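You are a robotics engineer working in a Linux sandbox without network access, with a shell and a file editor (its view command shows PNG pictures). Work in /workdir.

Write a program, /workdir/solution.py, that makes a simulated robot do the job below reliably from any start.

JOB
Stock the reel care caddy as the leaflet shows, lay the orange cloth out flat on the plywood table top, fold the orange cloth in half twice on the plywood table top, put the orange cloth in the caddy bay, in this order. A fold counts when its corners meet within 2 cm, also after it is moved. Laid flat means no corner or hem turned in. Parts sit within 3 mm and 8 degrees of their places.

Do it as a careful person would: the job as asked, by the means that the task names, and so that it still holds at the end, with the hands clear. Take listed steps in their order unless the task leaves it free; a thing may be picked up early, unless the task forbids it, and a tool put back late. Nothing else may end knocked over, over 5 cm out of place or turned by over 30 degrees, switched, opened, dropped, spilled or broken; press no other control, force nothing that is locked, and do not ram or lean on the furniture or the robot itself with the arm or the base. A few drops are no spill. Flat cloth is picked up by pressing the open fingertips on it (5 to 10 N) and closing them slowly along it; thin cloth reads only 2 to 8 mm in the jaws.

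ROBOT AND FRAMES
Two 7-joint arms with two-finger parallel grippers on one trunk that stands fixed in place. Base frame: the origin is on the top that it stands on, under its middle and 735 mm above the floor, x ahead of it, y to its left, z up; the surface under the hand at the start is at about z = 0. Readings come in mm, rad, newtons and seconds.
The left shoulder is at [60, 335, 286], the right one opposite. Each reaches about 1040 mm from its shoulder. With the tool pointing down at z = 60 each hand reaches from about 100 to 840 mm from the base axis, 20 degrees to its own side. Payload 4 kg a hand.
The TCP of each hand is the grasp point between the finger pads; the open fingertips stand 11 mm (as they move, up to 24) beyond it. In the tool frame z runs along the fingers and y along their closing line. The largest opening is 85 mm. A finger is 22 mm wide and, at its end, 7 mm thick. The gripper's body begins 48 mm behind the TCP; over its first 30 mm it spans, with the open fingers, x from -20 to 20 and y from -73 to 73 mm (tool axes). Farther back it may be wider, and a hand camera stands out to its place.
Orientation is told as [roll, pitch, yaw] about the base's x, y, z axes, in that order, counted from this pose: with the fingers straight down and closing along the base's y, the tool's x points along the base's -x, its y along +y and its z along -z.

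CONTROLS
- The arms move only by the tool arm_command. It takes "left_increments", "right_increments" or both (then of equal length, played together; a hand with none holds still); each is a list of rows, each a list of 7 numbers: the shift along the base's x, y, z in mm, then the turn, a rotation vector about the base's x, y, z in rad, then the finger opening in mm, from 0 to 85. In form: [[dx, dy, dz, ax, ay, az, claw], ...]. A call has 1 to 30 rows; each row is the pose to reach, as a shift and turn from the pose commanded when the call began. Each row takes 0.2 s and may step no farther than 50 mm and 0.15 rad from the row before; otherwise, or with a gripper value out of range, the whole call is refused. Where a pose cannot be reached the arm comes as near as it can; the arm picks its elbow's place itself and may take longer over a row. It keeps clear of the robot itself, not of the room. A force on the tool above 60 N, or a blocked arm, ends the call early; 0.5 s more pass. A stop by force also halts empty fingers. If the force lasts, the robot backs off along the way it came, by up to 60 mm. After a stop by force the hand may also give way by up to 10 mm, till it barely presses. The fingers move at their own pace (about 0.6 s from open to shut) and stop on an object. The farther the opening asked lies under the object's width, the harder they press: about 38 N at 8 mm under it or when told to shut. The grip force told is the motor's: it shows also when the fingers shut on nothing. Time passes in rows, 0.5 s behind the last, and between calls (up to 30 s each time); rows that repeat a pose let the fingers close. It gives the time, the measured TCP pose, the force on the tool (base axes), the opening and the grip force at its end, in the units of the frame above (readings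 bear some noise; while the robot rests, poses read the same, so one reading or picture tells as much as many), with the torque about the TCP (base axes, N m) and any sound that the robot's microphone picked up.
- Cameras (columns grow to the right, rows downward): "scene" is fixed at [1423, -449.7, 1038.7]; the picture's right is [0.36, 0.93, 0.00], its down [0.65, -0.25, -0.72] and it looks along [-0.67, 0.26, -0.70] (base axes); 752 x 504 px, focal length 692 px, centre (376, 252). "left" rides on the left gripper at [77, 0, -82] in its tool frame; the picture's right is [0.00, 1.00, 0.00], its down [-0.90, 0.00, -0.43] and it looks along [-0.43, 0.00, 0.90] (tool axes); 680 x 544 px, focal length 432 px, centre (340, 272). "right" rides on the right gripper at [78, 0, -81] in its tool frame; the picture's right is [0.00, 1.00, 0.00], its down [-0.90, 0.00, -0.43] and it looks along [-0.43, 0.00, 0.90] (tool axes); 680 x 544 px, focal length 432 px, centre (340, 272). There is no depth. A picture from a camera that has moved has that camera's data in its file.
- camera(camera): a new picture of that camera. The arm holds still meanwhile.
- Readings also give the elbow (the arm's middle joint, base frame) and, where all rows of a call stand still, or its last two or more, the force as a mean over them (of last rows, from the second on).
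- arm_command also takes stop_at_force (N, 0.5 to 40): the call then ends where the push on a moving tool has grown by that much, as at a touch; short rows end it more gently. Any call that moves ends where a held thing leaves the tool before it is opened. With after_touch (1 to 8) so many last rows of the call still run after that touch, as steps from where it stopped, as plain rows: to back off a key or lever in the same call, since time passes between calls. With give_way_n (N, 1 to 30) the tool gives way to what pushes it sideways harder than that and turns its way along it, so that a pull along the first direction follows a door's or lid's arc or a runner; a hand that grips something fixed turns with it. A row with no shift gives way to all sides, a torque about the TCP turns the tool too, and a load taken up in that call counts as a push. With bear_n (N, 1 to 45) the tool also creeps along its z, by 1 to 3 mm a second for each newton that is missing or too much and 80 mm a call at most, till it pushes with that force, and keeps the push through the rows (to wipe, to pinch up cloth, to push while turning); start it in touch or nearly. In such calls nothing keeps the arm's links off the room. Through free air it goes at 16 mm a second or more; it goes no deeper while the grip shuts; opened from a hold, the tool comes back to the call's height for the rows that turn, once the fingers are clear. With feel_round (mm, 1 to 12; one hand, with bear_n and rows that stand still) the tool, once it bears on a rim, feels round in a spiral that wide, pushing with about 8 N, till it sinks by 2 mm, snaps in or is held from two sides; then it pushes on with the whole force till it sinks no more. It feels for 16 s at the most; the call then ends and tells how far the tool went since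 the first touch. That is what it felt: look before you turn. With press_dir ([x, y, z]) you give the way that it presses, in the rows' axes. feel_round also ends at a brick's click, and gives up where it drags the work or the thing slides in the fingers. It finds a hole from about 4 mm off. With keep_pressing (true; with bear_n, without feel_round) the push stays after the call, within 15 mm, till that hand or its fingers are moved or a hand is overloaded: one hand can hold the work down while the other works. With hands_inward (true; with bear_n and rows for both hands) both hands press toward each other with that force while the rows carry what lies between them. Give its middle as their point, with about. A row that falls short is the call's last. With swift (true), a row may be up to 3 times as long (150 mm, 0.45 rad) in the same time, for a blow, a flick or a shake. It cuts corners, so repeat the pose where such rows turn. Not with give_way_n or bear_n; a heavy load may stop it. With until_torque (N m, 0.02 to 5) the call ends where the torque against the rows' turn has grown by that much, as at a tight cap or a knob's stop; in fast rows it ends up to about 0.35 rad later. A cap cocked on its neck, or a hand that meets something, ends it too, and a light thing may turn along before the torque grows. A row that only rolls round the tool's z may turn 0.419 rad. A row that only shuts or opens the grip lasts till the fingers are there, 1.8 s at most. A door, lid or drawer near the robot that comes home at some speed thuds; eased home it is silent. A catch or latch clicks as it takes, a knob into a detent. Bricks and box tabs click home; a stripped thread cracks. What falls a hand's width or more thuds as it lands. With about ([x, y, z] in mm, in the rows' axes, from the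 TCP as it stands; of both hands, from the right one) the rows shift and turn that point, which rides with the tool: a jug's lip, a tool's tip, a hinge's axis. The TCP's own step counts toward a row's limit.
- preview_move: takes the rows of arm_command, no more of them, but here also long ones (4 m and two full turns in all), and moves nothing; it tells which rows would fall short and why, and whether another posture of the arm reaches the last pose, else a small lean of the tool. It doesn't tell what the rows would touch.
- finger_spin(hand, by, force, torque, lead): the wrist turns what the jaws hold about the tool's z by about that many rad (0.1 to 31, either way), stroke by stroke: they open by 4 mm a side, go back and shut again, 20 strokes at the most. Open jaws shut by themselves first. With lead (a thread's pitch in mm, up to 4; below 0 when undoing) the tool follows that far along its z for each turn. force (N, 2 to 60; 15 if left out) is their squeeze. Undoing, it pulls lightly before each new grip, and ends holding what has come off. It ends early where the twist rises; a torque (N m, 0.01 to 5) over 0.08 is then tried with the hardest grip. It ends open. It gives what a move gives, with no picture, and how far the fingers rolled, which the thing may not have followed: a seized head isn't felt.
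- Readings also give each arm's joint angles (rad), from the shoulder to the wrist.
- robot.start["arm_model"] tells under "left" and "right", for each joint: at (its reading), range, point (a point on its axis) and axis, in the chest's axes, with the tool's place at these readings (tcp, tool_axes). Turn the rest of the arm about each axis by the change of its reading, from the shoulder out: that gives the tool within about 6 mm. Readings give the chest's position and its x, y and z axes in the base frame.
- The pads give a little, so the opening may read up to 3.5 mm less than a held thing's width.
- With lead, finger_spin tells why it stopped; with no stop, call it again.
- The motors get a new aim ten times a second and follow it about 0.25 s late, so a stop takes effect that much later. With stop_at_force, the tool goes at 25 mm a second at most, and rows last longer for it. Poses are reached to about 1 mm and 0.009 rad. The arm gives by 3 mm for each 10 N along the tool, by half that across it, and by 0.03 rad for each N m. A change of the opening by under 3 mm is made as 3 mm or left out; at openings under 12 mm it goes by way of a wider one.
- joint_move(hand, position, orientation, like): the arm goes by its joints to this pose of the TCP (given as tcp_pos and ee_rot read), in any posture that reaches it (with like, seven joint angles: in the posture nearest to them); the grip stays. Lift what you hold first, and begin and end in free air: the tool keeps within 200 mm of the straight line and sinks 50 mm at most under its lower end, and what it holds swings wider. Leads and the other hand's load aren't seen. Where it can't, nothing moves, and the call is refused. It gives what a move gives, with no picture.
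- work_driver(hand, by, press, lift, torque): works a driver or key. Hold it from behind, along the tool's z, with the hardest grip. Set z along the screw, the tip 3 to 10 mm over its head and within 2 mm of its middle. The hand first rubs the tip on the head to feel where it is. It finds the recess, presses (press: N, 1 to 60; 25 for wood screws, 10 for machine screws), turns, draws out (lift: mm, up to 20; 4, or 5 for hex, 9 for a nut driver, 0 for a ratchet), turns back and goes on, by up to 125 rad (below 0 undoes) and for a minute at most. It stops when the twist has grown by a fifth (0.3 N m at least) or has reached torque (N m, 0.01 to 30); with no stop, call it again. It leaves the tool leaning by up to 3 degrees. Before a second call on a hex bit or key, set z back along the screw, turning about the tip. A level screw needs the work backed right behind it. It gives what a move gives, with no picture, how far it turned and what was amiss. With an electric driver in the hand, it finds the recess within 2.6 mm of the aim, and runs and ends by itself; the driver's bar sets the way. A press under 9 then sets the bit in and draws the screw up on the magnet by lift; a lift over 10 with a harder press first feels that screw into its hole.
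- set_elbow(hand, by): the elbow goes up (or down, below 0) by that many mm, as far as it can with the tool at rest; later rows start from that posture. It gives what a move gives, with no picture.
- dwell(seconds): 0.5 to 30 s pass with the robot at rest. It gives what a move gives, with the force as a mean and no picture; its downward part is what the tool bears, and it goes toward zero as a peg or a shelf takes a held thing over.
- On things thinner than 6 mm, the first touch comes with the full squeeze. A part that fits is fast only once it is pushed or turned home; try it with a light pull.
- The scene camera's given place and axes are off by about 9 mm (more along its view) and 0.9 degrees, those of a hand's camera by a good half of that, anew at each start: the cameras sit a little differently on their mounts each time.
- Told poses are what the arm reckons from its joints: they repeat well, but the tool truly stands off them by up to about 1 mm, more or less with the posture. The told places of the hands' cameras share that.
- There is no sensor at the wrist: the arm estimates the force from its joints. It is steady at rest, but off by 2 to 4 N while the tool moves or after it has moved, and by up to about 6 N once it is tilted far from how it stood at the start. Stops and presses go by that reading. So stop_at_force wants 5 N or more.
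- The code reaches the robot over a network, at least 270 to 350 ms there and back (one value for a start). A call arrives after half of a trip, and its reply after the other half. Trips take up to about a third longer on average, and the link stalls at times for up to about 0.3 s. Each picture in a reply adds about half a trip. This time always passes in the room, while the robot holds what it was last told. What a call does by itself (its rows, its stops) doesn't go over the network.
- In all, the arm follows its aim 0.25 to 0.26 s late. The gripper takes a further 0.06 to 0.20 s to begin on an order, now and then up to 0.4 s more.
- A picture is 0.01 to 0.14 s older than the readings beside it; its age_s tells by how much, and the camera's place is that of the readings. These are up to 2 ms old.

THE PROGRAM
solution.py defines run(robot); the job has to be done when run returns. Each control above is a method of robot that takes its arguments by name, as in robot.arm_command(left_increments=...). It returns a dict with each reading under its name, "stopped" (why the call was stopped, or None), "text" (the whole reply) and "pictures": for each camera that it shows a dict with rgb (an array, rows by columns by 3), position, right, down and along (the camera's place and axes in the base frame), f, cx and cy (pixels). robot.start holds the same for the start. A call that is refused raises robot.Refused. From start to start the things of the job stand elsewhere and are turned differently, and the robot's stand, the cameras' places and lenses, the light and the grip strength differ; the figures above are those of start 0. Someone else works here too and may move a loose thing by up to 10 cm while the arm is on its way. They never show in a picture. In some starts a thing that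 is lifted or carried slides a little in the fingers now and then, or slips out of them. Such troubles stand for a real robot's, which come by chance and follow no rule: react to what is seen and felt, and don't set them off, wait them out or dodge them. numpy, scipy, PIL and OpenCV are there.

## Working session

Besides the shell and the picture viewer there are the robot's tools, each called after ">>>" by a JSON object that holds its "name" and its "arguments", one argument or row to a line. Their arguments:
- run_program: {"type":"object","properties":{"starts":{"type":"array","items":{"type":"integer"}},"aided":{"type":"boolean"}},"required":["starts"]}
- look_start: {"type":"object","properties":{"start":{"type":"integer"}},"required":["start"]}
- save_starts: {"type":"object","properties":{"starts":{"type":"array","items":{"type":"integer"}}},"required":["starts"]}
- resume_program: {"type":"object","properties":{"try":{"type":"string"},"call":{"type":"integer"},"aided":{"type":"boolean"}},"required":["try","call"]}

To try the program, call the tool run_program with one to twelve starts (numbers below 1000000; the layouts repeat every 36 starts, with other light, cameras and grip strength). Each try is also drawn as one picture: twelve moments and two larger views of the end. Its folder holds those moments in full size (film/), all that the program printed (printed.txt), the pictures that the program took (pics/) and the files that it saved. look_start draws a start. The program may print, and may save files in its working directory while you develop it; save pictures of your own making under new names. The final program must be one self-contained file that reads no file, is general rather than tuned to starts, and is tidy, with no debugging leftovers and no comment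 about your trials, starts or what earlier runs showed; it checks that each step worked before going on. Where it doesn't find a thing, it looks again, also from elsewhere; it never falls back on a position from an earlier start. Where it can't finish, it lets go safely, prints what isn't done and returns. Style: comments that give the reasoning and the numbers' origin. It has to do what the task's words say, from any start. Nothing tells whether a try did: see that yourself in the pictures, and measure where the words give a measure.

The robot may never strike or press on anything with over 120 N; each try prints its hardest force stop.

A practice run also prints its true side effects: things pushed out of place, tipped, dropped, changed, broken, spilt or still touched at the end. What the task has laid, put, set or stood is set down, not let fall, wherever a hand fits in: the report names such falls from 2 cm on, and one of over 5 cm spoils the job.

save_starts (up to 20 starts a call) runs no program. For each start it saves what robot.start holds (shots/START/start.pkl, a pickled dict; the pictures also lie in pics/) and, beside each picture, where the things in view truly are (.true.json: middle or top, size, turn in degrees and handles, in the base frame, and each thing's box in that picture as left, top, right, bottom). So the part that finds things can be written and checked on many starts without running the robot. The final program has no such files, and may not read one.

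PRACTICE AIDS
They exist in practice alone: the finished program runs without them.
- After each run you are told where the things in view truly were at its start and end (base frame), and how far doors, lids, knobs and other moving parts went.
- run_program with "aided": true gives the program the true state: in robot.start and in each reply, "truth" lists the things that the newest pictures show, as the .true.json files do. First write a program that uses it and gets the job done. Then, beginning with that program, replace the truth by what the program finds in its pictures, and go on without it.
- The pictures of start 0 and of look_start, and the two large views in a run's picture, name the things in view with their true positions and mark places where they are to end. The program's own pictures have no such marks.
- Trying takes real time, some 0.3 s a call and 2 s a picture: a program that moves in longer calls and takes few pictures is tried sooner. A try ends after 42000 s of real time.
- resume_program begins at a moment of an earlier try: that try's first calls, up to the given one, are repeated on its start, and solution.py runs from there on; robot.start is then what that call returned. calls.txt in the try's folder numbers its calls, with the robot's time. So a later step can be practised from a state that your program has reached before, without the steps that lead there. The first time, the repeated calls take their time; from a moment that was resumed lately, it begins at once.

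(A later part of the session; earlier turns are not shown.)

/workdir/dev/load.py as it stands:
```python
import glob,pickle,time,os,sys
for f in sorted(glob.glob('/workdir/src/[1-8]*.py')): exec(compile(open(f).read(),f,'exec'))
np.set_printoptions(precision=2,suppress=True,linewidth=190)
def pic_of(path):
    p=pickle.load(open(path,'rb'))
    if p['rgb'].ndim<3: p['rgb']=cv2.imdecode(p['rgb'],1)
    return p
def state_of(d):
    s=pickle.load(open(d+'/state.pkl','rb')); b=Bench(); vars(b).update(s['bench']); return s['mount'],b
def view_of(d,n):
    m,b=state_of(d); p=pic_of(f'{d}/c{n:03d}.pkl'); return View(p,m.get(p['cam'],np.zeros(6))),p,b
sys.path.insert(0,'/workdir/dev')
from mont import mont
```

>>> {"name": "run_program", "arguments": {
  "starts": [8,9,10,11,12,13,14,16,5,19,1,31],
  "aided": true
}}

```text
start 8: the program ran to its end; ended at 914 s after 357 calls; force stops 0; side effects: none; picture: runs/046_start8/film.png
truly, at the start (base frame, mm): grease jar middle [515.0, -77.0, 32.0], turned 42.0 degrees; polish jar middle [375.0, -77.0, 36.0], turned -42.0 degrees; cleaner bottle middle [445.0, -80.0, 52.0], turned 0.0 degrees; reel oil bottle middle [540.0, 8.0, 49.0], turned 57.0 degrees; swab tube middle [413.0, 6.0, 49.0], turned -19.0 degrees; wax stick middle [350.0, 3.0, 40.0], turned -57.0 degrees; graphite tube middle [477.0, 10.0, 46.0], turned 19.0 degrees; orange cloth middle [881.0, 63.0, 23.0], its own corners [[817.0, -15.0, 7.0], [889.0, 44.0, 2.0], [927.0, 11.0, 1.0], [799.0, 151.0, 1.0]], 24% lying open; plywood table top top [445.0, -2.0, 0.0], turned 0.0 degrees; caddy bay top [445.0, -28.0, 8.0], turned 0.0 degrees; caddy leaflet middle [409.0, 267.0, 133.0], turned -2.0 degrees; reel care caddy middle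 [445.0, -2.0, 14.0], turned 0.0 degrees
truly, at the end (base frame, mm): grease jar middle [338.0, 104.0, 32.0], turned 41.0 degrees; polish jar middle [386.0, 104.0, 36.0], turned -42.0 degrees; cleaner bottle middle [429.0, 103.0, 52.0], turned -1.0 degrees; reel oil bottle middle [470.0, 103.0, 49.0], turned 56.0 degrees; swab tube middle [505.0, 103.0, 49.0], turned -19.0 degrees; wax stick middle [536.0, 102.0, 40.0], turned -57.0 degrees; graphite tube middle [564.0, 102.0, 46.0], turned 18.0 degrees; orange cloth middle [458.0, -30.0, 15.0], its own corners [[531.0, 34.0, 9.0], [526.0, 38.0, 9.0], [533.0, 39.0, 16.0], [521.0, 44.0, 20.0]], 25% lying open; plywood table top top [445.0, -2.0, 0.0], turned 0.0 degrees; caddy bay top [444.0, -30.0, 8.0], turned 0.0 degrees; caddy leaflet middle [408.0, 265.0, 133.0], turned -3.0 degrees

start 9: the program ran to its end; ended at 1015 s after 372 calls; force stops 0; side effects: none; picture: runs/046_start9/film.png
truly, at the start (base frame, mm): grease jar middle [515.0, -77.0, 32.0], turned 42.0 degrees; polish jar middle [375.0, -77.0, 36.0], turned -42.0 degrees; cleaner bottle middle [445.0, -80.0, 52.0], turned 0.0 degrees; reel oil bottle middle [540.0, 8.0, 49.0], turned 57.0 degrees; swab tube middle [413.0, 6.0, 49.0], turned -19.0 degrees; wax stick middle [350.0, 3.0, 40.0], turned -57.0 degrees; graphite tube middle [477.0, 10.0, 46.0], turned 19.0 degrees; orange cloth middle [849.0, 63.0, 20.0], its own corners [[785.0, -15.0, 12.0], [856.0, 33.0, 4.0], [890.0, 32.0, 3.0], [761.0, 161.0, 1.0]], 28% lying open; plywood table top top [445.0, -2.0, 0.0], turned 0.0 degrees; caddy bay top [445.0, -28.0, 8.0], turned 0.0 degrees; caddy leaflet middle [451.0, 268.0, 133.0], turned -1.0 degrees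; reel care caddy middle [445.0, -2.0, 14.0], turned 0.0 degrees
truly, at the end (base frame, mm): reel oil bottle middle [468.0, 106.0, 49.0], turned 56.0 degrees; swab tube middle [504.0, 105.0, 49.0], turned -20.0 degrees; wax stick middle [535.0, 105.0, 40.0], turned -58.0 degrees; graphite tube middle [562.0, 103.0, 46.0], turned 15.0 degrees; orange cloth middle [776.0, -56.0, 3.0], its own corners [[628.0, -213.0, 1.0], [627.0, 58.0, 3.0], [929.0, 100.0, 5.0], [927.0, -201.0, 8.0]], 89% lying open; caddy bay top [441.0, -28.0, 8.0], turned -1.0 degrees; caddy leaflet middle [451.0, 268.0, 133.0], turned -1.0 degrees

start 10: the program ran to its end; ended at 1024 s after 389 calls; force stops 0; side effects: none; picture: runs/046_start10/film.png
truly, at the start (base frame, mm): grease jar middle [515.0, -77.0, 32.0], turned 42.0 degrees; polish jar middle [375.0, -77.0, 36.0], turned -42.0 degrees; cleaner bottle middle [445.0, -80.0, 52.0], turned 0.0 degrees; reel oil bottle middle [540.0, 8.0, 49.0], turned 57.0 degrees; swab tube middle [413.0, 6.0, 49.0], turned -19.0 degrees; wax stick middle [350.0, 3.0, 40.0], turned -57.0 degrees; graphite tube middle [477.0, 10.0, 46.0], turned 19.0 degrees; orange cloth middle [872.0, -4.0, 21.0], its own corners [[808.0, -84.0, 10.0], [889.0, -30.0, 2.0], [961.0, -72.0, 8.0], [794.0, 85.0, 1.0]], 24% lying open; plywood table top top [445.0, -2.0, 0.0], turned 0.0 degrees; caddy bay top [445.0, -28.0, 8.0], turned 0.0 degrees; caddy leaflet middle [463.0, 258.0, 133.0], turned -1.0 degrees; reel care caddy middle [445.0, -2.0, 14.0], turned 0.0 degrees
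truly, at the end (base frame, mm): grease jar middle [339.0, 107.0, 32.0], turned 42.0 degrees; polish jar middle [386.0, 107.0, 36.0], turned -42.0 degrees; cleaner bottle middle [429.0, 108.0, 52.0], turned 0.0 degrees; reel oil bottle middle [470.0, 107.0, 49.0], turned 57.0 degrees; swab tube middle [505.0, 108.0, 49.0], turned -19.0 degrees; wax stick middle [535.0, 109.0, 40.0], turned -58.0 degrees; graphite tube middle [565.0, 108.0, 46.0], turned 20.0 degrees; orange cloth middle [748.0, -89.0, 2.0], its own corners [[583.0, -239.0, 2.0], [614.0, 35.0, 1.0], [910.0, 63.0, 6.0], [894.0, -243.0, 13.0]], 99% lying open; plywood table top top [445.0, -2.0, 0.0], turned 0.0 degrees; caddy bay top [446.0, -26.0, 8.0], turned 0.0 degrees; caddy leaflet middle [463.0, 258.0, 133.0], turned -1.0 degrees

start 11: the program ran to its end; ended at 1071 s after 428 calls; force stops 0; side effects: none; picture: runs/046_start11/film.png
truly, at the start (base frame, mm): grease jar middle [515.0, -77.0, 32.0], turned 42.0 degrees; polish jar middle [375.0, -77.0, 36.0], turned -42.0 degrees; cleaner bottle middle [445.0, -80.0, 52.0], turned 0.0 degrees; reel oil bottle middle [540.0, 8.0, 49.0], turned 57.0 degrees; swab tube middle [413.0, 6.0, 49.0], turned -19.0 degrees; wax stick middle [350.0, 3.0, 40.0], turned -57.0 degrees; graphite tube middle [477.0, 10.0, 46.0], turned 19.0 degrees; orange cloth middle [876.0, 31.0, 21.0], its own corners [[833.0, -64.0, 2.0], [873.0, 13.0, 1.0], [1004.0, 14.0, 37.0], [777.0, 134.0, 1.0]], 31% lying open; plywood table top top [445.0, -2.0, 0.0], turned 0.0 degrees; caddy bay top [445.0, -28.0, 8.0], turned 0.0 degrees; caddy leaflet middle [455.0, 267.0, 133.0], turned 1.0 degrees; reel care caddy middle [445.0, -2.0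, 14.0], turned 0.0 degrees
truly, at the end (base frame, mm): grease jar middle [334.0, 115.0, 32.0], turned 38.0 degrees; polish jar middle [382.0, 112.0, 36.0], turned -45.0 degrees; cleaner bottle middle [425.0, 109.0, 52.0], turned -4.0 degrees; reel oil bottle middle [465.0, 107.0, 49.0], turned 53.0 degrees; swab tube middle [501.0, 105.0, 49.0], turned -23.0 degrees; wax stick middle [532.0, 103.0, 40.0], turned -60.0 degrees; graphite tube middle [560.0, 101.0, 46.0], turned 14.0 degrees; orange cloth middle [779.0, -41.0, 2.0], its own corners [[939.0, 46.0, 3.0], [656.0, 92.0, 40.0], [607.0, -178.0, 1.0], [914.0, -202.0, 21.0]], 90% lying open; plywood table top top [445.0, -2.0, 0.0], turned 0.0 degrees; caddy bay top [432.0, -25.0, 8.0], turned -4.0 degrees; caddy leaflet middle [455.0, 267.0, 133.0], turned 1.0 degrees

start 12: the program ran to its end; ended at 1006 s after 411 calls; force stops 0; side effects: none; picture: runs/046_start12/film.png
truly, at the start (base frame, mm): grease jar middle [515.0, -77.0, 32.0], turned 42.0 degrees; polish jar middle [375.0, -77.0, 36.0], turned -42.0 degrees; cleaner bottle middle [445.0, -80.0, 52.0], turned 0.0 degrees; reel oil bottle middle [540.0, 8.0, 49.0], turned 57.0 degrees; swab tube middle [413.0, 6.0, 49.0], turned -19.0 degrees; wax stick middle [350.0, 3.0, 40.0], turned -57.0 degrees; graphite tube middle [477.0, 10.0, 46.0], turned 19.0 degrees; orange cloth middle [870.0, -6.0, 19.0], its own corners [[817.0, -95.0, 7.0], [878.0, -32.0, 1.0], [954.0, -48.0, 20.0], [770.0, 82.0, 1.0]], 28% lying open; plywood table top top [445.0, -2.0, 0.0], turned 0.0 degrees; caddy bay top [445.0, -28.0, 8.0], turned 0.0 degrees; caddy leaflet middle [408.0, 273.0, 133.0], turned -3.0 degrees; reel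 care caddy middle [445.0, -2.0, 14.0], turned 0.0 degrees
truly, at the end (base frame, mm): grease jar middle [337.0, 107.0, 32.0], turned 42.0 degrees; polish jar middle [385.0, 106.0, 36.0], turned -42.0 degrees; cleaner bottle middle [430.0, 106.0, 52.0], turned 0.0 degrees; reel oil bottle middle [469.0, 107.0, 49.0], turned 56.0 degrees; swab tube middle [505.0, 106.0, 49.0], turned -20.0 degrees; wax stick middle [536.0, 107.0, 40.0], turned -57.0 degrees; graphite tube middle [565.0, 105.0, 46.0], turned 19.0 degrees; orange cloth middle [831.0, -146.0, 2.0], its own corners [[689.0, -314.0, 1.0], [983.0, -283.0, 12.0], [966.0, 24.0, 1.0], [668.0, -13.0, 18.0]], 98% lying open; plywood table top top [445.0, -2.0, 0.0], turned 0.0 degrees; caddy bay top [445.0, -28.0, 8.0], turned 0.0 degrees; caddy leaflet middle [408.0, 273.0, 133.0], turned -3.0 degrees

start 13: the program ran to its end; ended at 1046 s after 418 calls; force stops 0; side effects: none; picture: runs/046_start13/film.png
truly, at the start (base frame, mm): grease jar middle [515.0, -77.0, 32.0], turned 42.0 degrees; polish jar middle [375.0, -77.0, 36.0], turned -42.0 degrees; cleaner bottle middle [445.0, -80.0, 52.0], turned 0.0 degrees; reel oil bottle middle [540.0, 8.0, 49.0], turned 57.0 degrees; swab tube middle [413.0, 6.0, 49.0], turned -19.0 degrees; wax stick middle [350.0, 3.0, 40.0], turned -57.0 degrees; graphite tube middle [477.0, 10.0, 46.0], turned 19.0 degrees; orange cloth middle [904.0, -7.0, 21.0], its own corners [[831.0, -73.0, 6.0], [920.0, -44.0, 2.0], [961.0, -86.0, 1.0], [839.0, 77.0, 1.0]], 23% lying open; plywood table top top [445.0, -2.0, 0.0], turned 0.0 degrees; caddy bay top [445.0, -28.0, 8.0], turned 0.0 degrees; caddy leaflet middle [459.0, 265.0,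 133.0], turned -4.0 degrees; reel care caddy middle [445.0, -2.0, 14.0], turned 0.0 degrees
truly, at the end (base frame, mm): grease jar middle [339.0, 106.0, 32.0], turned 42.0 degrees; polish jar middle [385.0, 106.0, 36.0], turned -42.0 degrees; cleaner bottle middle [429.0, 107.0, 52.0], turned 0.0 degrees; reel oil bottle middle [470.0, 106.0, 49.0], turned 57.0 degrees; swab tube middle [505.0, 106.0, 49.0], turned -20.0 degrees; wax stick middle [537.0, 106.0, 40.0], turned -57.0 degrees; graphite tube middle [565.0, 106.0, 46.0], turned 18.0 degrees; orange cloth middle [693.0, -304.0, -5.0], its own corners [[770.0, -153.0, 2.0], [766.0, -407.0, -59.0], [763.0, -393.0, -57.0], [768.0, -152.0, 1.0]], 44% lying open; plywood table top top [445.0, -2.0, 0.0], turned 0.0 degrees; caddy bay top [445.0, -28.0, 8.0], turned 0.0 degrees; caddy leaflet middle [482.0, 264.0, 133.0], turned -6.0 degrees

start 14: the program ran to its end; ended at 921 s after 360 calls; force stops 0; side effects: none; picture: runs/046_start14/film.png
truly, at the start (base frame, mm): grease jar middle [515.0, -77.0, 32.0], turned 42.0 degrees; polish jar middle [375.0, -77.0, 36.0], turned -42.0 degrees; cleaner bottle middle [445.0, -80.0, 52.0], turned 0.0 degrees; reel oil bottle middle [540.0, 8.0, 49.0], turned 57.0 degrees; swab tube middle [413.0, 6.0, 49.0], turned -19.0 degrees; wax stick middle [350.0, 3.0, 40.0], turned -57.0 degrees; graphite tube middle [477.0, 10.0, 46.0], turned 19.0 degrees; orange cloth middle [896.0, 60.0, 21.0], its own corners [[825.0, -6.0, 12.0], [896.0, 38.0, 1.0], [963.0, -32.0, 12.0], [879.0, 176.0, 1.0]], 24% lying open; plywood table top top [445.0, -2.0, 0.0], turned 0.0 degrees; caddy bay top [445.0, -28.0, 8.0], turned 0.0 degrees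; caddy leaflet middle [467.0, 275.0, 133.0], turned 0.0 degrees; reel care caddy middle [445.0, -2.0, 14.0], turned 0.0 degrees
truly, at the end (base frame, mm): grease jar middle [336.0, 105.0, 32.0], turned 43.0 degrees; polish jar middle [384.0, 106.0, 36.0], turned -42.0 degrees; cleaner bottle middle [427.0, 106.0, 52.0], turned 0.0 degrees; reel oil bottle middle [468.0, 106.0, 49.0], turned 57.0 degrees; swab tube middle [503.0, 106.0, 49.0], turned -19.0 degrees; wax stick middle [534.0, 106.0, 40.0], turned -57.0 degrees; graphite tube middle [562.0, 106.0, 46.0], turned 22.0 degrees; orange cloth middle [769.0, -3.0, 3.0], its own corners [[872.0, 108.0, 6.0], [623.0, 151.0, 10.0], [610.0, -158.0, 4.0], [907.0, -133.0, 1.0]], 89% lying open; plywood table top top [445.0, -2.0, 0.0], turned 0.0 degrees; caddy bay top [444.0, -28.0, 8.0], turned 0.0 degrees; caddy leaflet middle [467.0, 275.0, 133.0], turned 0.0 degrees

start 16: the program ran to its end; ended at 951 s after 361 calls; force stops 0; side effects: none; picture: runs/046_start16/film.png
truly, at the start (base frame, mm): grease jar middle [515.0, -77.0, 32.0], turned 42.0 degrees; polish jar middle [375.0, -77.0, 36.0], turned -42.0 degrees; cleaner bottle middle [445.0, -80.0, 52.0], turned 0.0 degrees; reel oil bottle middle [540.0, 8.0, 49.0], turned 57.0 degrees; swab tube middle [413.0, 6.0, 49.0], turned -19.0 degrees; wax stick middle [350.0, 3.0, 40.0], turned -57.0 degrees; graphite tube middle [477.0, 10.0, 46.0], turned 19.0 degrees; orange cloth middle [903.0, 50.0, 21.0], its own corners [[841.0, -41.0, 5.0], [916.0, 22.0, 1.0], [1020.0, 24.0, 45.0], [823.0, 160.0, 1.0]], 30% lying open; plywood table top top [445.0, -2.0, 0.0], turned 0.0 degrees; caddy bay top [445.0, -28.0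, 8.0], turned 0.0 degrees; caddy leaflet middle [439.0, 265.0, 133.0], turned 2.0 degrees; reel care caddy middle [445.0, -2.0, 14.0], turned 0.0 degrees
truly, at the end (base frame, mm): grease jar middle [334.0, 120.0, 32.0], turned 38.0 degrees; polish jar middle [382.0, 117.0, 36.0], turned -46.0 degrees; cleaner bottle middle [425.0, 114.0, 52.0], turned -4.0 degrees; reel oil bottle middle [465.0, 112.0, 49.0], turned 53.0 degrees; swab tube middle [499.0, 110.0, 49.0], turned -24.0 degrees; wax stick middle [531.0, 108.0, 40.0], turned -60.0 degrees; graphite tube middle [559.0, 106.0, 46.0], turned 14.0 degrees; orange cloth middle [720.0, 13.0, 5.0], its own corners [[898.0, -101.0, 4.0], [782.0, 135.0, 9.0], [631.0, 113.0, 5.0], [624.0, -149.0, 5.0]], 71% lying open; plywood table top top [445.0, -2.0, 0.0], turned 0.0 degrees; caddy bay top [431.0, -21.0, 8.0], turned -4.0 degrees; caddy leaflet middle [437.0, 270.0, 133.0], turned 4.0 degrees

start 5: the program ran to its end; ended at 960 s after 389 calls; force stops 0; side effects: none; picture: runs/046_start5/film.png
truly, at the start (base frame, mm): grease jar middle [465.0, -77.0, 32.0], turned 42.0 degrees; polish jar middle [325.0, -77.0, 36.0], turned -42.0 degrees; cleaner bottle middle [395.0, -80.0, 52.0], turned 0.0 degrees; reel oil bottle middle [490.0, 8.0, 49.0], turned 57.0 degrees; swab tube middle [363.0, 6.0, 49.0], turned -19.0 degrees; wax stick middle [300.0, 3.0, 40.0], turned -57.0 degrees; graphite tube middle [427.0, 10.0, 46.0], turned 19.0 degrees; orange cloth middle [814.0, 4.0, 20.0], its own corners [[729.0, -65.0, 2.0], [802.0, -36.0, 1.0], [938.0, -69.0, 25.0], [774.0, 142.0, 1.0]], 33% lying open; plywood table top top [395.0, -2.0, 0.0], turned 0.0 degrees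; caddy bay top [395.0, -28.0, 8.0], turned 0.0 degrees; caddy leaflet middle [419.0, 267.0, 133.0], turned 3.0 degrees; reel care caddy middle [395.0, -2.0, 14.0], turned 0.0 degrees
truly, at the end (base frame, mm): grease jar middle [285.0, 111.0, 32.0], turned 42.0 degrees; polish jar middle [334.0, 111.0, 36.0], turned -42.0 degrees; cleaner bottle middle [377.0, 110.0, 52.0], turned 0.0 degrees; reel oil bottle middle [417.0, 110.0, 49.0], turned 56.0 degrees; swab tube middle [451.0, 110.0, 49.0], turned -19.0 degrees; wax stick middle [484.0, 110.0, 40.0], turned -58.0 degrees; graphite tube middle [512.0, 110.0, 46.0], turned 18.0 degrees; orange cloth middle [767.0, -171.0, 2.0], its own corners [[555.0, -244.0, 5.0], [797.0, -296.0, 4.0], [978.0, -102.0, 6.0], [702.0, 37.0, 10.0]], 97% lying open; plywood table top top [395.0, -2.0, 0.0], turned 0.0 degrees; caddy bay top [392.0, -24.0, 8.0], turned 0.0 degrees; caddy leaflet middle [419.0, 267.0, 133.0], turned 2.0 degrees

start 19: the program ran to its end; ended at 928 s after 360 calls; force stops 0; side effects: none; picture: runs/046_start19/film.png
truly, at the start (base frame, mm): grease jar middle [310.0, -206.0, 32.0], turned -3.0 degrees; polish jar middle [211.0, -107.0, 36.0], turned -87.0 degrees; cleaner bottle middle [258.0, -159.0, 52.0], turned -45.0 degrees; reel oil bottle middle [388.0, -164.0, 49.0], turned 12.0 degrees; swab tube middle [296.0, -76.0, 49.0], turned -64.0 degrees; wax stick middle [250.0, -33.0, 40.0], turned -102.0 degrees; graphite tube middle [344.0, -118.0, 46.0], turned -26.0 degrees; orange cloth middle [654.0, -341.0, 21.0], its own corners [[554.0, -349.0, 8.0], [643.0, -370.0, 1.0], [678.0, -453.0, 28.0], [704.0, -238.0, 1.0]], 26% lying open; plywood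 table top top [313.0, -104.0, 0.0], turned -45.0 degrees; caddy bay top [295.0, -122.0, 8.0], turned -45.0 degrees; caddy leaflet middle [514.0, 56.0, 133.0], turned -47.0 degrees; reel care caddy middle [313.0, -104.0, 14.0], turned -45.0 degrees
truly, at the end (base frame, mm): grease jar middle [313.0, 48.0, 32.0], turned -3.0 degrees; polish jar middle [347.0, 14.0, 36.0], turned -87.0 degrees; cleaner bottle middle [378.0, -16.0, 52.0], turned -45.0 degrees; reel oil bottle middle [406.0, -46.0, 49.0], turned 12.0 degrees; swab tube middle [432.0, -70.0, 49.0], turned -64.0 degrees; wax stick middle [454.0, -92.0, 40.0], turned -102.0 degrees; graphite tube middle [474.0, -112.0, 46.0], turned -27.0 degrees; orange cloth middle [648.0, -278.0, 11.0], its own corners [[733.0, -417.0, 14.0], [718.0, -403.0, 12.0], [547.0, -231.0, 1.0], [544.0, -253.0, 1.0]], 28% lying open; plywood table top top [313.0, -104.0, 0.0], turned -45.0 degrees; caddy bay top [295.0, -123.0, 8.0], turned -45.0 degrees

start 1: the program ran to its end; ended at 1119 s after 445 calls; force stops 0; side effects: none; picture: runs/046_start1/film.png
truly, at the start (base frame, mm): grease jar middle [310.0, -206.0, 32.0], turned -3.0 degrees; polish jar middle [211.0, -107.0, 36.0], turned -87.0 degrees; cleaner bottle middle [258.0, -159.0, 52.0], turned -45.0 degrees; reel oil bottle middle [388.0, -164.0, 49.0], turned 12.0 degrees; swab tube middle [296.0, -76.0, 49.0], turned -64.0 degrees; wax stick middle [250.0, -33.0, 40.0], turned -102.0 degrees; graphite tube middle [344.0, -118.0, 46.0], turned -26.0 degrees; orange cloth middle [638.0, -416.0, 19.0], its own corners [[525.0, -418.0, 3.0], [619.0, -446.0, 1.0], [632.0, -518.0, 20.0], [703.0, -278.0, 1.0]], 30% lying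 open; plywood table top top [313.0, -104.0, 0.0], turned -45.0 degrees; caddy bay top [295.0, -122.0, 8.0], turned -45.0 degrees; caddy leaflet middle [479.0, 113.0, 133.0], turned -42.0 degrees; reel care caddy middle [313.0, -104.0, 14.0], turned -45.0 degrees
truly, at the end (base frame, mm): grease jar middle [315.0, 48.0, 32.0], turned -3.0 degrees; polish jar middle [347.0, 15.0, 36.0], turned -87.0 degrees; cleaner bottle middle [378.0, -16.0, 52.0], turned -44.0 degrees; reel oil bottle middle [407.0, -45.0, 49.0], turned 12.0 degrees; swab tube middle [432.0, -70.0, 49.0], turned -65.0 degrees; wax stick middle [454.0, -92.0, 40.0], turned -103.0 degrees; graphite tube middle [474.0, -111.0, 46.0], turned -25.0 degrees; orange cloth middle [302.0, -127.0, 15.0], its own corners [[398.0, -143.0, 9.0], [364.0, -133.0, 10.0], [413.0, -128.0, 13.0], [412.0, -134.0, 13.0]], 26% lying open; plywood table top top [313.0, -104.0, 0.0], turned -45.0 degrees; caddy bay top [295.0, -122.0, 8.0], turned -45.0 degrees

start 31: the program ran to its end; ended at 946 s after 377 calls; force stops 0; side effects: none; picture: runs/046_start31/film.png
truly, at the start (base frame, mm): grease jar middle [274.0, -312.0, 32.0], turned -3.0 degrees; polish jar middle [175.0, -214.0, 36.0], turned -87.0 degrees; cleaner bottle middle [223.0, -265.0, 52.0], turned -45.0 degrees; reel oil bottle middle [352.0, -270.0, 49.0], turned 12.0 degrees; swab tube middle [261.0, -182.0, 49.0], turned -64.0 degrees; wax stick middle [214.0, -139.0, 40.0], turned -102.0 degrees; graphite tube middle [309.0, -224.0, 46.0], turned -26.0 degrees; orange cloth middle [617.0, -481.0, 22.0], its own corners [[520.0, -480.0, 7.0], [599.0, -493.0, 1.0], [615.0, -552.0, 10.0], [647.0, -352.0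, 1.0]], 26% lying open; plywood table top top [278.0, -210.0, 0.0], turned -45.0 degrees; caddy bay top [260.0, -228.0, 8.0], turned -45.0 degrees; caddy leaflet middle [469.0, -18.0, 133.0], turned -40.0 degrees; reel care caddy middle [278.0, -210.0, 14.0], turned -45.0 degrees
truly, at the end (base frame, mm): grease jar middle [280.0, -59.0, 32.0], turned -3.0 degrees; polish jar middle [313.0, -91.0, 36.0], turned -88.0 degrees; cleaner bottle middle [344.0, -122.0, 52.0], turned -51.0 degrees; reel oil bottle middle [373.0, -151.0, 49.0], turned 12.0 degrees; swab tube middle [398.0, -176.0, 49.0], turned -65.0 degrees; wax stick middle [420.0, -199.0, 40.0], turned -102.0 degrees; graphite tube middle [440.0, -219.0, 46.0], turned -29.0 degrees; orange cloth middle [532.0, -464.0, 3.0], its own corners [[636.0, -588.0, 3.0], [710.0, -395.0, 1.0], [438.0, -268.0, 1.0], [402.0, -476.0, 22.0]], 83% lying open; plywood table top top [278.0, -210.0, 0.0], turned -45.0 degrees; caddy bay top [260.0, -229.0, 8.0], turned -45.0 degrees
```

```bash
cd /workdir; cat dev/evs.py dev/seq.py; python3 dev/evs.py '046_start*' | cut -c1-900
```

```text
import sys,json,glob,numpy as np
def gaps(o): o=np.array(o); D=np.linalg.norm(o[:,None]-o,axis=2); return sorted(int(D[i,j]) for i in range(4) for j in range(i))
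def show(d):
    print('==',d[14:]); line=[]
    for l in open(d+'/log.txt'):
        s=None
        if l.startswith('EV '):
            e=json.loads(l[3:]); k=e['kind']; s='%d#%d %s'%(e['t'],e['n'],k); o=e.get('own')
            if k=='look':
                s='#%d %.2f'%(e['n'],e['open'] if o else e['area'])
                if '-v' in sys.argv and o: o=np.array(o); s+=' a%.2f %s z%s'%(e['area'],[int(np.linalg.norm(o[i]-o[i-1])) for i in range(4)],o[:,2].astype(int).tolist())
            elif k=='tidied': s+=' %s'%e['says']+(' %s z%s'%(gaps(o)[:4],np.array(o)[:,2].astype(int).tolist()) if o else '')
            elif k=='folded': s+=' %s ex%s'%(e['ok'],np.round(e['excess']).astype(int).tolist())+(' GAPS%s'%gaps(o)[:2 if e['L']>200 else 6] if o else '')
            elif k=='landed': s+=' %s lane%s'%(e['hem'],e['lane'])+(' true%s'%[p for p in o if p[2]<40] if o else '')
            elif k=='stowed': s+=' %s'%e['ok']
            elif 'ok' in e: s+=' %s'%e['ok']
        elif l.startswith('NOTE'): s=l.rstrip().replace('array','').replace('np.float64','').replace('  ',' ')[5:190] if '-v' in sys.argv else (l.split()[1] if l.split()[1] in('spread','sweep','slid','drag') else None)
        elif 'Trouble' in l[:25] or 'Error' in l[:25] or 'REFUSED' in l or ('STOP' in l and 'changed by as much as was asked;' not in l) or 'TXT' in l: s='!!'+(l.split()[0]+' '+l[max(l.find('STOP'),l.find('TXT')):] if l.startswith('  #') and 'REFUSED' not in l else l).strip()[:150]
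        if s: line.append(s)
    print(('\n' if '-v' in sys.argv else ' | ').join(line))
for a in sys.argv[1:]:
    if a[0]!='-':
        for d in sorted(glob.glob('/workdir/runs/'+a),key=lambda d:int(d.split('start')[-1])): show(d)
"""seq.py cols size runs...: rectified views at each look, with true corners and the pinches that followed"""
exec(open('/workdir/dev/load.py').read())
import json,re
cols,size=int(sys.argv[1]),int(sys.argv[2]); ims=[]
for r in sys.argv[3:]:
    r,_,rng=r.partition(':'); d='runs/'+r; items=[]
    for l in open(d+'/log.txt'):
        if l.startswith('EV '):
            e=json.loads(l[3:])
            if e['kind']=='look': items.append([e,[],''])
        elif l.startswith('NOTE spread'):
            pts=[(float(a),float(b),float(c)) for a,b,c in re.findall(r'\(array\(\[ *(-?[\d.]+), *(-?[\d.]+)\]\), (-?\d+)\)',l)]
            items[-1][1]=pts; items[-1][2]=l.split('over')[-1].strip()
        elif l.startswith('NOTE sweep'):
            a=[float(x) for x in re.findall(r'-?[\d.]+',l)]; items[-1][1].append((a[0],a[1],None))
    if rng: a,b=map(int,rng.split('-')); items=items[a:b]
    for e,pts,txt in items:
        v,p,b=view_of(d,e['n']); o=np.array(e['own']); c=np.mean(e['quad'],0); H=230
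        cells=grid(c,(H,H),2*H/size,2)[:size,:size]; im=np.ascontiguousarray(v.sample(v.rgb,v.project(cells)))
        px=lambda q:tuple(((np.array(q[:2])-cells[0,0,:2])*size/(2*H)).astype(int).tolist())
        for k,q in enumerate(o): cv2.circle(im,px(q),4,(0,0,255),-1)
        if len(pts)==2 and pts[0][2] is not None:
            hd=heading(np.subtract(pts[1][:2],pts[0][:2]))
            for q in pts:
                w=toward(hd+np.radians(q[2]))[:2]*20; cv2.line(im,px(q[:2]-w),px(q[:2]+w),(0,255,0),2)
        else:
            for q in pts: cv2.circle(im,px(q),7,(255,0,255),1)
        im=np.ascontiguousarray(im[::-1])
        for k,q in enumerate(o): x,y=px(q); cv2.putText(im,str(k),(x+5,size-y),0,0.45,(0,0,255),1)
        cv2.putText(im,'%s #%d %.2f %s'%(r[9:],e['n'],e['open'],txt),(3,14),0,0.45,(0,0,0),1); ims.append(im)
while len(ims)%cols: ims.append(ims[0]*0)
cv2.imwrite('tmp/v.jpg',np.vstack([np.hstack(ims[k:k+cols]) for k in range(0,len(ims),cols)])[...,::-1],[1,88])
== 046_start1
77#31 surveyed | 318#135 stocked | #137 0.30 | spread | #156 0.80 | spread | #173 0.99 | 445#181 tidied True [311, 311, 312, 315] z[1, 1, 1, 1] | slid | 476#186 fold1 False | #190 0.96 | 498#198 tidied True [295, 311, 312, 314] z[1, 1, 1, 1] | slid | 510#203 fold1 False | #207 0.99 | spread | #224 1.00 | 586#232 tidied True [313, 313, 313, 315] z[1, 2, 3, 1] | slid | 600#237 fold1 False | #241 0.98 | 621#249 tidied True [307, 310, 311, 315] z[1, 2, 3, 1] | slid | 634#254 fold1 False | #258 0.96 | 654#266 tidied True [299, 305, 313, 313] z[1, 2, 3, 1] | 682#276 landed None lane[570.0, -350.0, -2.0943951023931957] true[[425.0, -294.0, 1.0], [698.0, -413.0, 2.0]] | 685#279 landed [571.97, -342.61, -2.07] lane[570.0, -350.0, -2.0943951023931957] true[[425.0, -293.0, 1.0], [698.0, -413.0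, 2.0]] | #287 0.47 | 707#287 folded False ex[-36, -1, 4, -2, -18] GAPS[14, 21] | 707#287 fold1 False | #28
== 046_start5
72#31 surveyed | !!#106 STOP: stopped in row 2 (right hand): it sank and bears again, or is held from two sides; the commanded pose is now t | 310#143 stocked | #145 0.33 | spread | #162 0.60 | spread | #182 0.96 | sweep | sweep | #202 0.99 | sweep | #214 0.99 | 504#216 tidied False [304, 305, 310, 314] z[11, 16, 1, 1] | #220 0.99 | spread | #235 0.81 | spread | #255 0.95 | spread | #273 0.89 | sweep | sweep | sweep | sweep | sweep | #305 0.91 | sweep | sweep | sweep | #325 0.92 | 802#329 tidied False [269, 272, 298, 316] z[1, 1, 3, 1] | #333 0.92 | spread | #348 0.80 | spread | !!#354 TXT: left hand out of reach, approached as far as the arm can: row 19 (row 19: the arm would meet the other arm; short by 6.0 mm and 0.017 rad) | !!#REFUSED arm_command row 1 steps farther than a row can; nothing moved | #365 0.95 | sweep | #381 0.97 | 950#383 tidied False [247, 265, 309, 317] z[5, 4, 6, 1
== 046_start8
73#31 surveyed | 304#137 stocked | #139 0.24 | spread | #157 0.68 | spread | #175 0.89 | spread | !!#180 STOP: stopped in row 2 (right hand): the held thing left the tool; the commanded pose is now the measured one | #187 0.88 | spread | #203 0.86 | spread | #221 0.94 | spread | #238 0.96 | sweep | #254 0.96 | 648#256 tidied True [287, 297, 304, 304] z[1, 5, 1, 1] | slid | 674#261 fold1 False | #265 0.99 | sweep | #281 0.99 | 719#283 tidied True [294, 297, 302, 309] z[1, 4, 1, 1] | 747#293 landed [788.73, -30.89, -3.14] lane[790.0, -30.0, -3.141592653589793] true[[783.0, 123.0, 1.0], [794.0, -183.0, 2.0]] | #301 0.51 | 767#301 folded True ex[7, 2, -1, -1, 6] GAPS[10, 17] | 767#301 fold1 True | slid | #309 0.50 | slid | #316 0.49 | #326 0.27 | 828#326 folded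 True ex[11, 7, 3, 6, 0] GAPS[9, 10, 13, 13, 16, 19] | 828#326 fold2 True | slid | #336 0.27 | slid | #343 0.27 | #356 0.25 | 910#356
== 046_start9
71#31 surveyed | 293#133 stocked | #135 0.28 | spread | !!#141 TXT: right hand out of reach, approached as far as the arm can: row 30 (row 30: joint 4 at its end (1 is at the shoulder); short by 7.0 mm and 0. | #155 0.27 | spread | #170 0.34 | spread | !!#177 STOP: stopped in row 2 (right hand): the held thing left the tool; the commanded pose is now the measured one | #187 0.41 | spread | #203 0.63 | spread | #220 0.93 | sweep | #236 0.95 | 611#238 tidied False [269, 273, 299, 299] z[1, 1, 1, 1] | #242 0.95 | spread | #258 0.79 | spread | #274 0.86 | spread | !!#285 TXT: right hand out of reach, approached as far as the arm can: row 7 (row 7: joint 4 at its end (1 is at the shoulder); short by 7.0 mm and 0.0  | !!#287 TXT: right hand out of reach, approached as far as the arm can: row 18 (row 18: joint 4 at its end (1 is at the shoulder); short by 17.0 mm and 0 | !!#289 TXT: right hand 
== 046_start10
74#31 surveyed | !!#106 STOP: stopped in row 2 (right hand): it sank and bears again, or is held from two sides; the commanded pose is now t | 341#145 stocked | #149 0.24 | spread | #165 0.73 | spread | #183 0.81 | spread | #201 0.81 | spread | #218 0.85 | spread | #236 0.93 | spread | #258 0.93 | sweep | sweep | sweep | #278 0.94 | sweep | sweep | #292 0.95 | 772#296 tidied False [233, 293, 296, 306] z[1, 6, 1, 1] | #300 0.95 | spread | #316 0.76 | spread | #336 0.95 | spread | #354 0.97 | sweep | sweep | #374 0.99 | sweep | #382 0.99 | 1013#384 tidied False [275, 297, 306, 311] z[2, 1, 6, 13] | #388 0.99 | 1020#388 timeup
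== 046_start11
73#31 surveyed | !!#106 STOP: stopped in row 2 (right hand): it sank and bears again, or is held from two sides; the commanded pose is now t | 307#139 stocked | #143 0.31 | spread | #158 0.54 | spread | #168 0.57 | spread | !!#176 TXT: right hand out of reach, approached as far as the arm can: row 24 (row 24: joint 4 at its end (1 is at the shoulder); short by 6.0 mm and 0. | #185 0.89 | sweep | sweep | sweep | sweep | sweep | #217 0.90 | 531#217 tidied False [219, 304, 305, 309] z[3, 5, 2, 2] | #221 0.90 | spread | #234 0.83 | sweep | sweep | sweep | sweep | sweep | #250 0.80 | 615#250 tidied False [203, 234, 288, 317] z[1, 24, 3, 1] | #254 0.80 | spread | #267 0.86 | sweep | sweep | sweep | sweep | sweep | sweep | #287 0.85 | 722#293 tidied False [253, 266, 274, 311] z[12, 7, 5, 31] | #297 0.85 | spread | #310 0.83 | sweep | sweep | sweep | sweep | sweep | sweep | #330 0.80 | 819#330 t
== 046_start12
71#31 surveyed | !!#110 STOP: stopped in row 2 (right hand): it sank and bears again, or is held from two sides; the commanded pose is now t | 314#147 stocked | #149 0.28 | spread | #169 0.69 | spread | #189 0.95 | sweep | sweep | #209 0.97 | sweep | #219 0.97 | 498#221 tidied False [299, 300, 310, 311] z[6, 8, 1, 1] | #223 0.97 | spread | #238 0.78 | spread | !!#244 TXT: right hand out of reach, approached as far as the arm can: row 14 (row 14: joint 4 at its end (1 is at the shoulder); short by 22.0 mm and 0 | !!#REFUSED arm_command row 1 steps farther than a row can; nothing moved | #256 0.94 | spread | #273 0.87 | spread | #291 0.86 | spread | #309 0.95 | sweep | sweep | #329 0.98 | sweep | #341 0.99 | 826#343 tidied False [271, 272, 311, 312] z[1, 2, 9, 2] | #347 0.99 | spread | #362 0.79 | spread | #377 0.96 | sweep | #393 0.96 | sweep | #403 0.98 | 996#405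 tidied False [295, 300, 
== 046_start13
73#31 surveyed | 305#137 stocked | #139 0.23 | spread | #154 0.41 | spread | #178 0.97 | 443#186 tidied True [304, 304, 307, 316] z[2, 2, 1, 1] | slid | 467#191 fold1 False | #195 0.98 | 490#203 tidied True [304, 307, 308, 318] z[2, 2, 2, 1] | 518#213 landed [816.61, -74.55, 3.11] lane[790.0, -70.0, -3.141592653589793] true[[812.0, -232.0, 1.0], [820.0, 85.0, 2.0]] | #221 0.50 | 538#221 folded True ex[5, 1, 6, -4, 3] GAPS[7, 31] | 538#221 fold1 True | slid | #229 0.51 | slid | #236 0.49 | #243 0.49 | slid | #250 0.44 | slid | #257 0.42 | #264 0.42 | 635#264 fold2 False | #266 0.42 | spread | #281 0.44 | spread | #296 0.42 | spread | #311 0.55 | spread | #329 0.98 | 860#337 tidied True [304, 304, 310, 311] z[1, 1, 12, 1] | slid | 873#342 fold1 False | #346 0.96 | 896#354 tidied True [301, 307, 308, 312] z[1, 1, 12, 1] | 924#364 landed [794.67, -83.82, 3.08] lane[790.0, -70.0, -3.141592653
== 046_start14
72#31 surveyed | 308#145 stocked | #147 0.24 | spread | #166 0.51 | spread | #178 0.52 | spread | !!#191 TXT: left hand out of reach, approached as far as the arm can: row 4 (row 4: joint 4 at its end (1 is at the shoulder); short by 2.0 mm and 0.07  | #199 0.55 | spread | #216 0.28 | spread | #232 0.77 | spread | #256 0.85 | spread | #272 0.86 | spread | #291 0.84 | spread | #306 0.86 | spread | #323 0.89 | spread | #341 0.89 | spread | #359 0.89 | 917#359 timeup
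== 046_start16
71#31 surveyed | !!#106 STOP: stopped in row 2 (right hand): it sank and bears again, or is held from two sides; the commanded pose is now t | !!#140 STOP: stopped in row 2 (right hand): it sank and bears again, or is held from two sides; the commanded pose is now t | 309#145 stocked | #151 0.30 | spread | #166 0.47 | spread | #181 0.49 | spread | #198 0.45 | spread | #215 0.51 | spread | #232 0.69 | spread | #247 0.73 | spread | #260 0.81 | sweep | sweep | sweep | sweep | sweep | sweep | #278 0.80 | 716#284 tidied False [204, 233, 283, 294] z[1, 22, 22, 27] | #288 0.80 | spread | #301 0.81 | spread | #314 0.81 | spread | #329 0.79 | spread | #345 0.74 | spread | #360 0.71 | 947#360 timeup
== 046_start19
74#31 surveyed | 305#135 stocked | #139 0.26 | spread | #155 0.34 | spread | #173 0.69 | spread | #188 0.82 | spread | !!#195 STOP: stopped in row 2 (left hand): the held thing left the tool; the commanded pose is now the measured one | #205 0.43 | spread | #221 0.74 | spread | #240 0.80 | spread | #259 0.97 | sweep | sweep | #279 0.99 | 719#283 tidied True [304, 307, 312, 314] z[5, 14, 1, 1] | 749#294 landed [577.24, -392.73, 1.56] lane[590.0, -390.0, 1.5707963267948966] true[[421.0, -390.0, 1.0], [731.0, -391.0, 11.0]] | #302 0.50 | 769#302 folded True ex[10, 7, 2, -10, 10] GAPS[6, 16] | 769#302 fold1 True | slid | #310 0.49 | slid | #317 0.48 | #324 0.48 | slid | 819#324 fold2 False | #326 0.48 | spread | #342 0.35 | spread | !!#350 TXT: right hand out of reach, approached as far as the arm can: row 13 (row 13: joint 6 at its end (1 is at the shoulder); short by 3.0 mm and 0. | #359 0
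== 046_start31
74#31 surveyed | !!#110 STOP: stopped in row 2 (left hand): it sank and bears again, or is held from two sides; the commanded pose is now th | !!#145 STOP: stopped in row 2 (right hand): it sank and bears again, or is held from two sides; the commanded pose is now t | 330#150 stocked | #154 0.26 | spread | #173 0.50 | spread | #192 0.84 | spread | #209 0.94 | spread | #228 0.89 | spread | #247 0.91 | spread | #267 0.94 | sweep | #283 0.97 | 712#285 tidied False [284, 293, 301, 312] z[2, 4, 1, 1] | #289 0.97 | spread | #304 0.77 | spread | #322 0.96 | sweep | sweep | #342 1.00 | sweep | #354 1.00 | 888#356 tidied False [303, 309, 309, 313] z[1, 18, 3, 18] | #360 1.00 | spread | #376 0.83 | 943#376 timeup
```

```bash
cd /workdir; python3 dev/seq.py 9 220 046_start9:0-9 046_start10:0-9 046_start11:0-9 046_start14:0-9 046_start16:0-9
```

```text
(no output)
```

View /workdir/tmp/v.jpg

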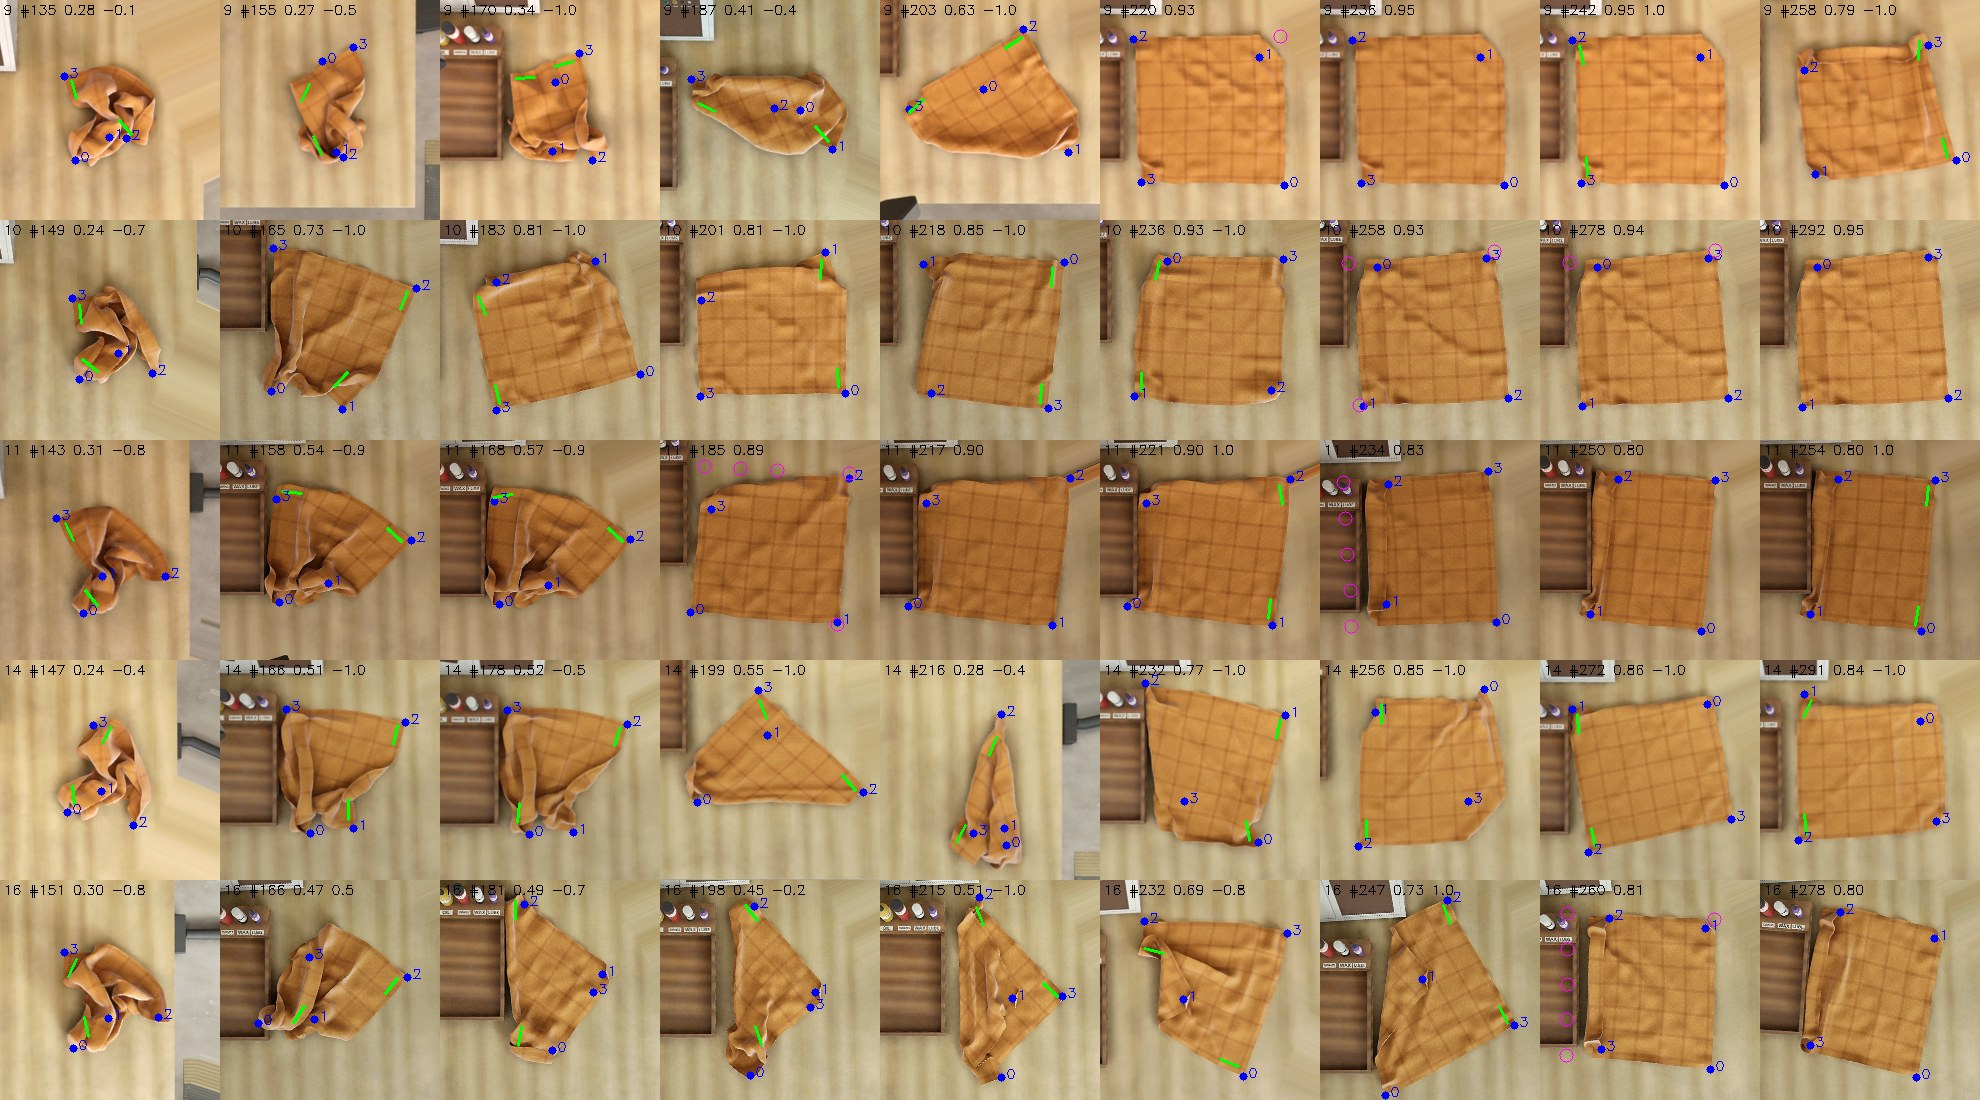

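```bash
cd /workdir; python3 dev/seq.py 9 220 046_start5:0-9 046_start12:0-9 046_start31:0-9 046_start8:0-9 046_start19:0-9
```

```text
(no output)
```

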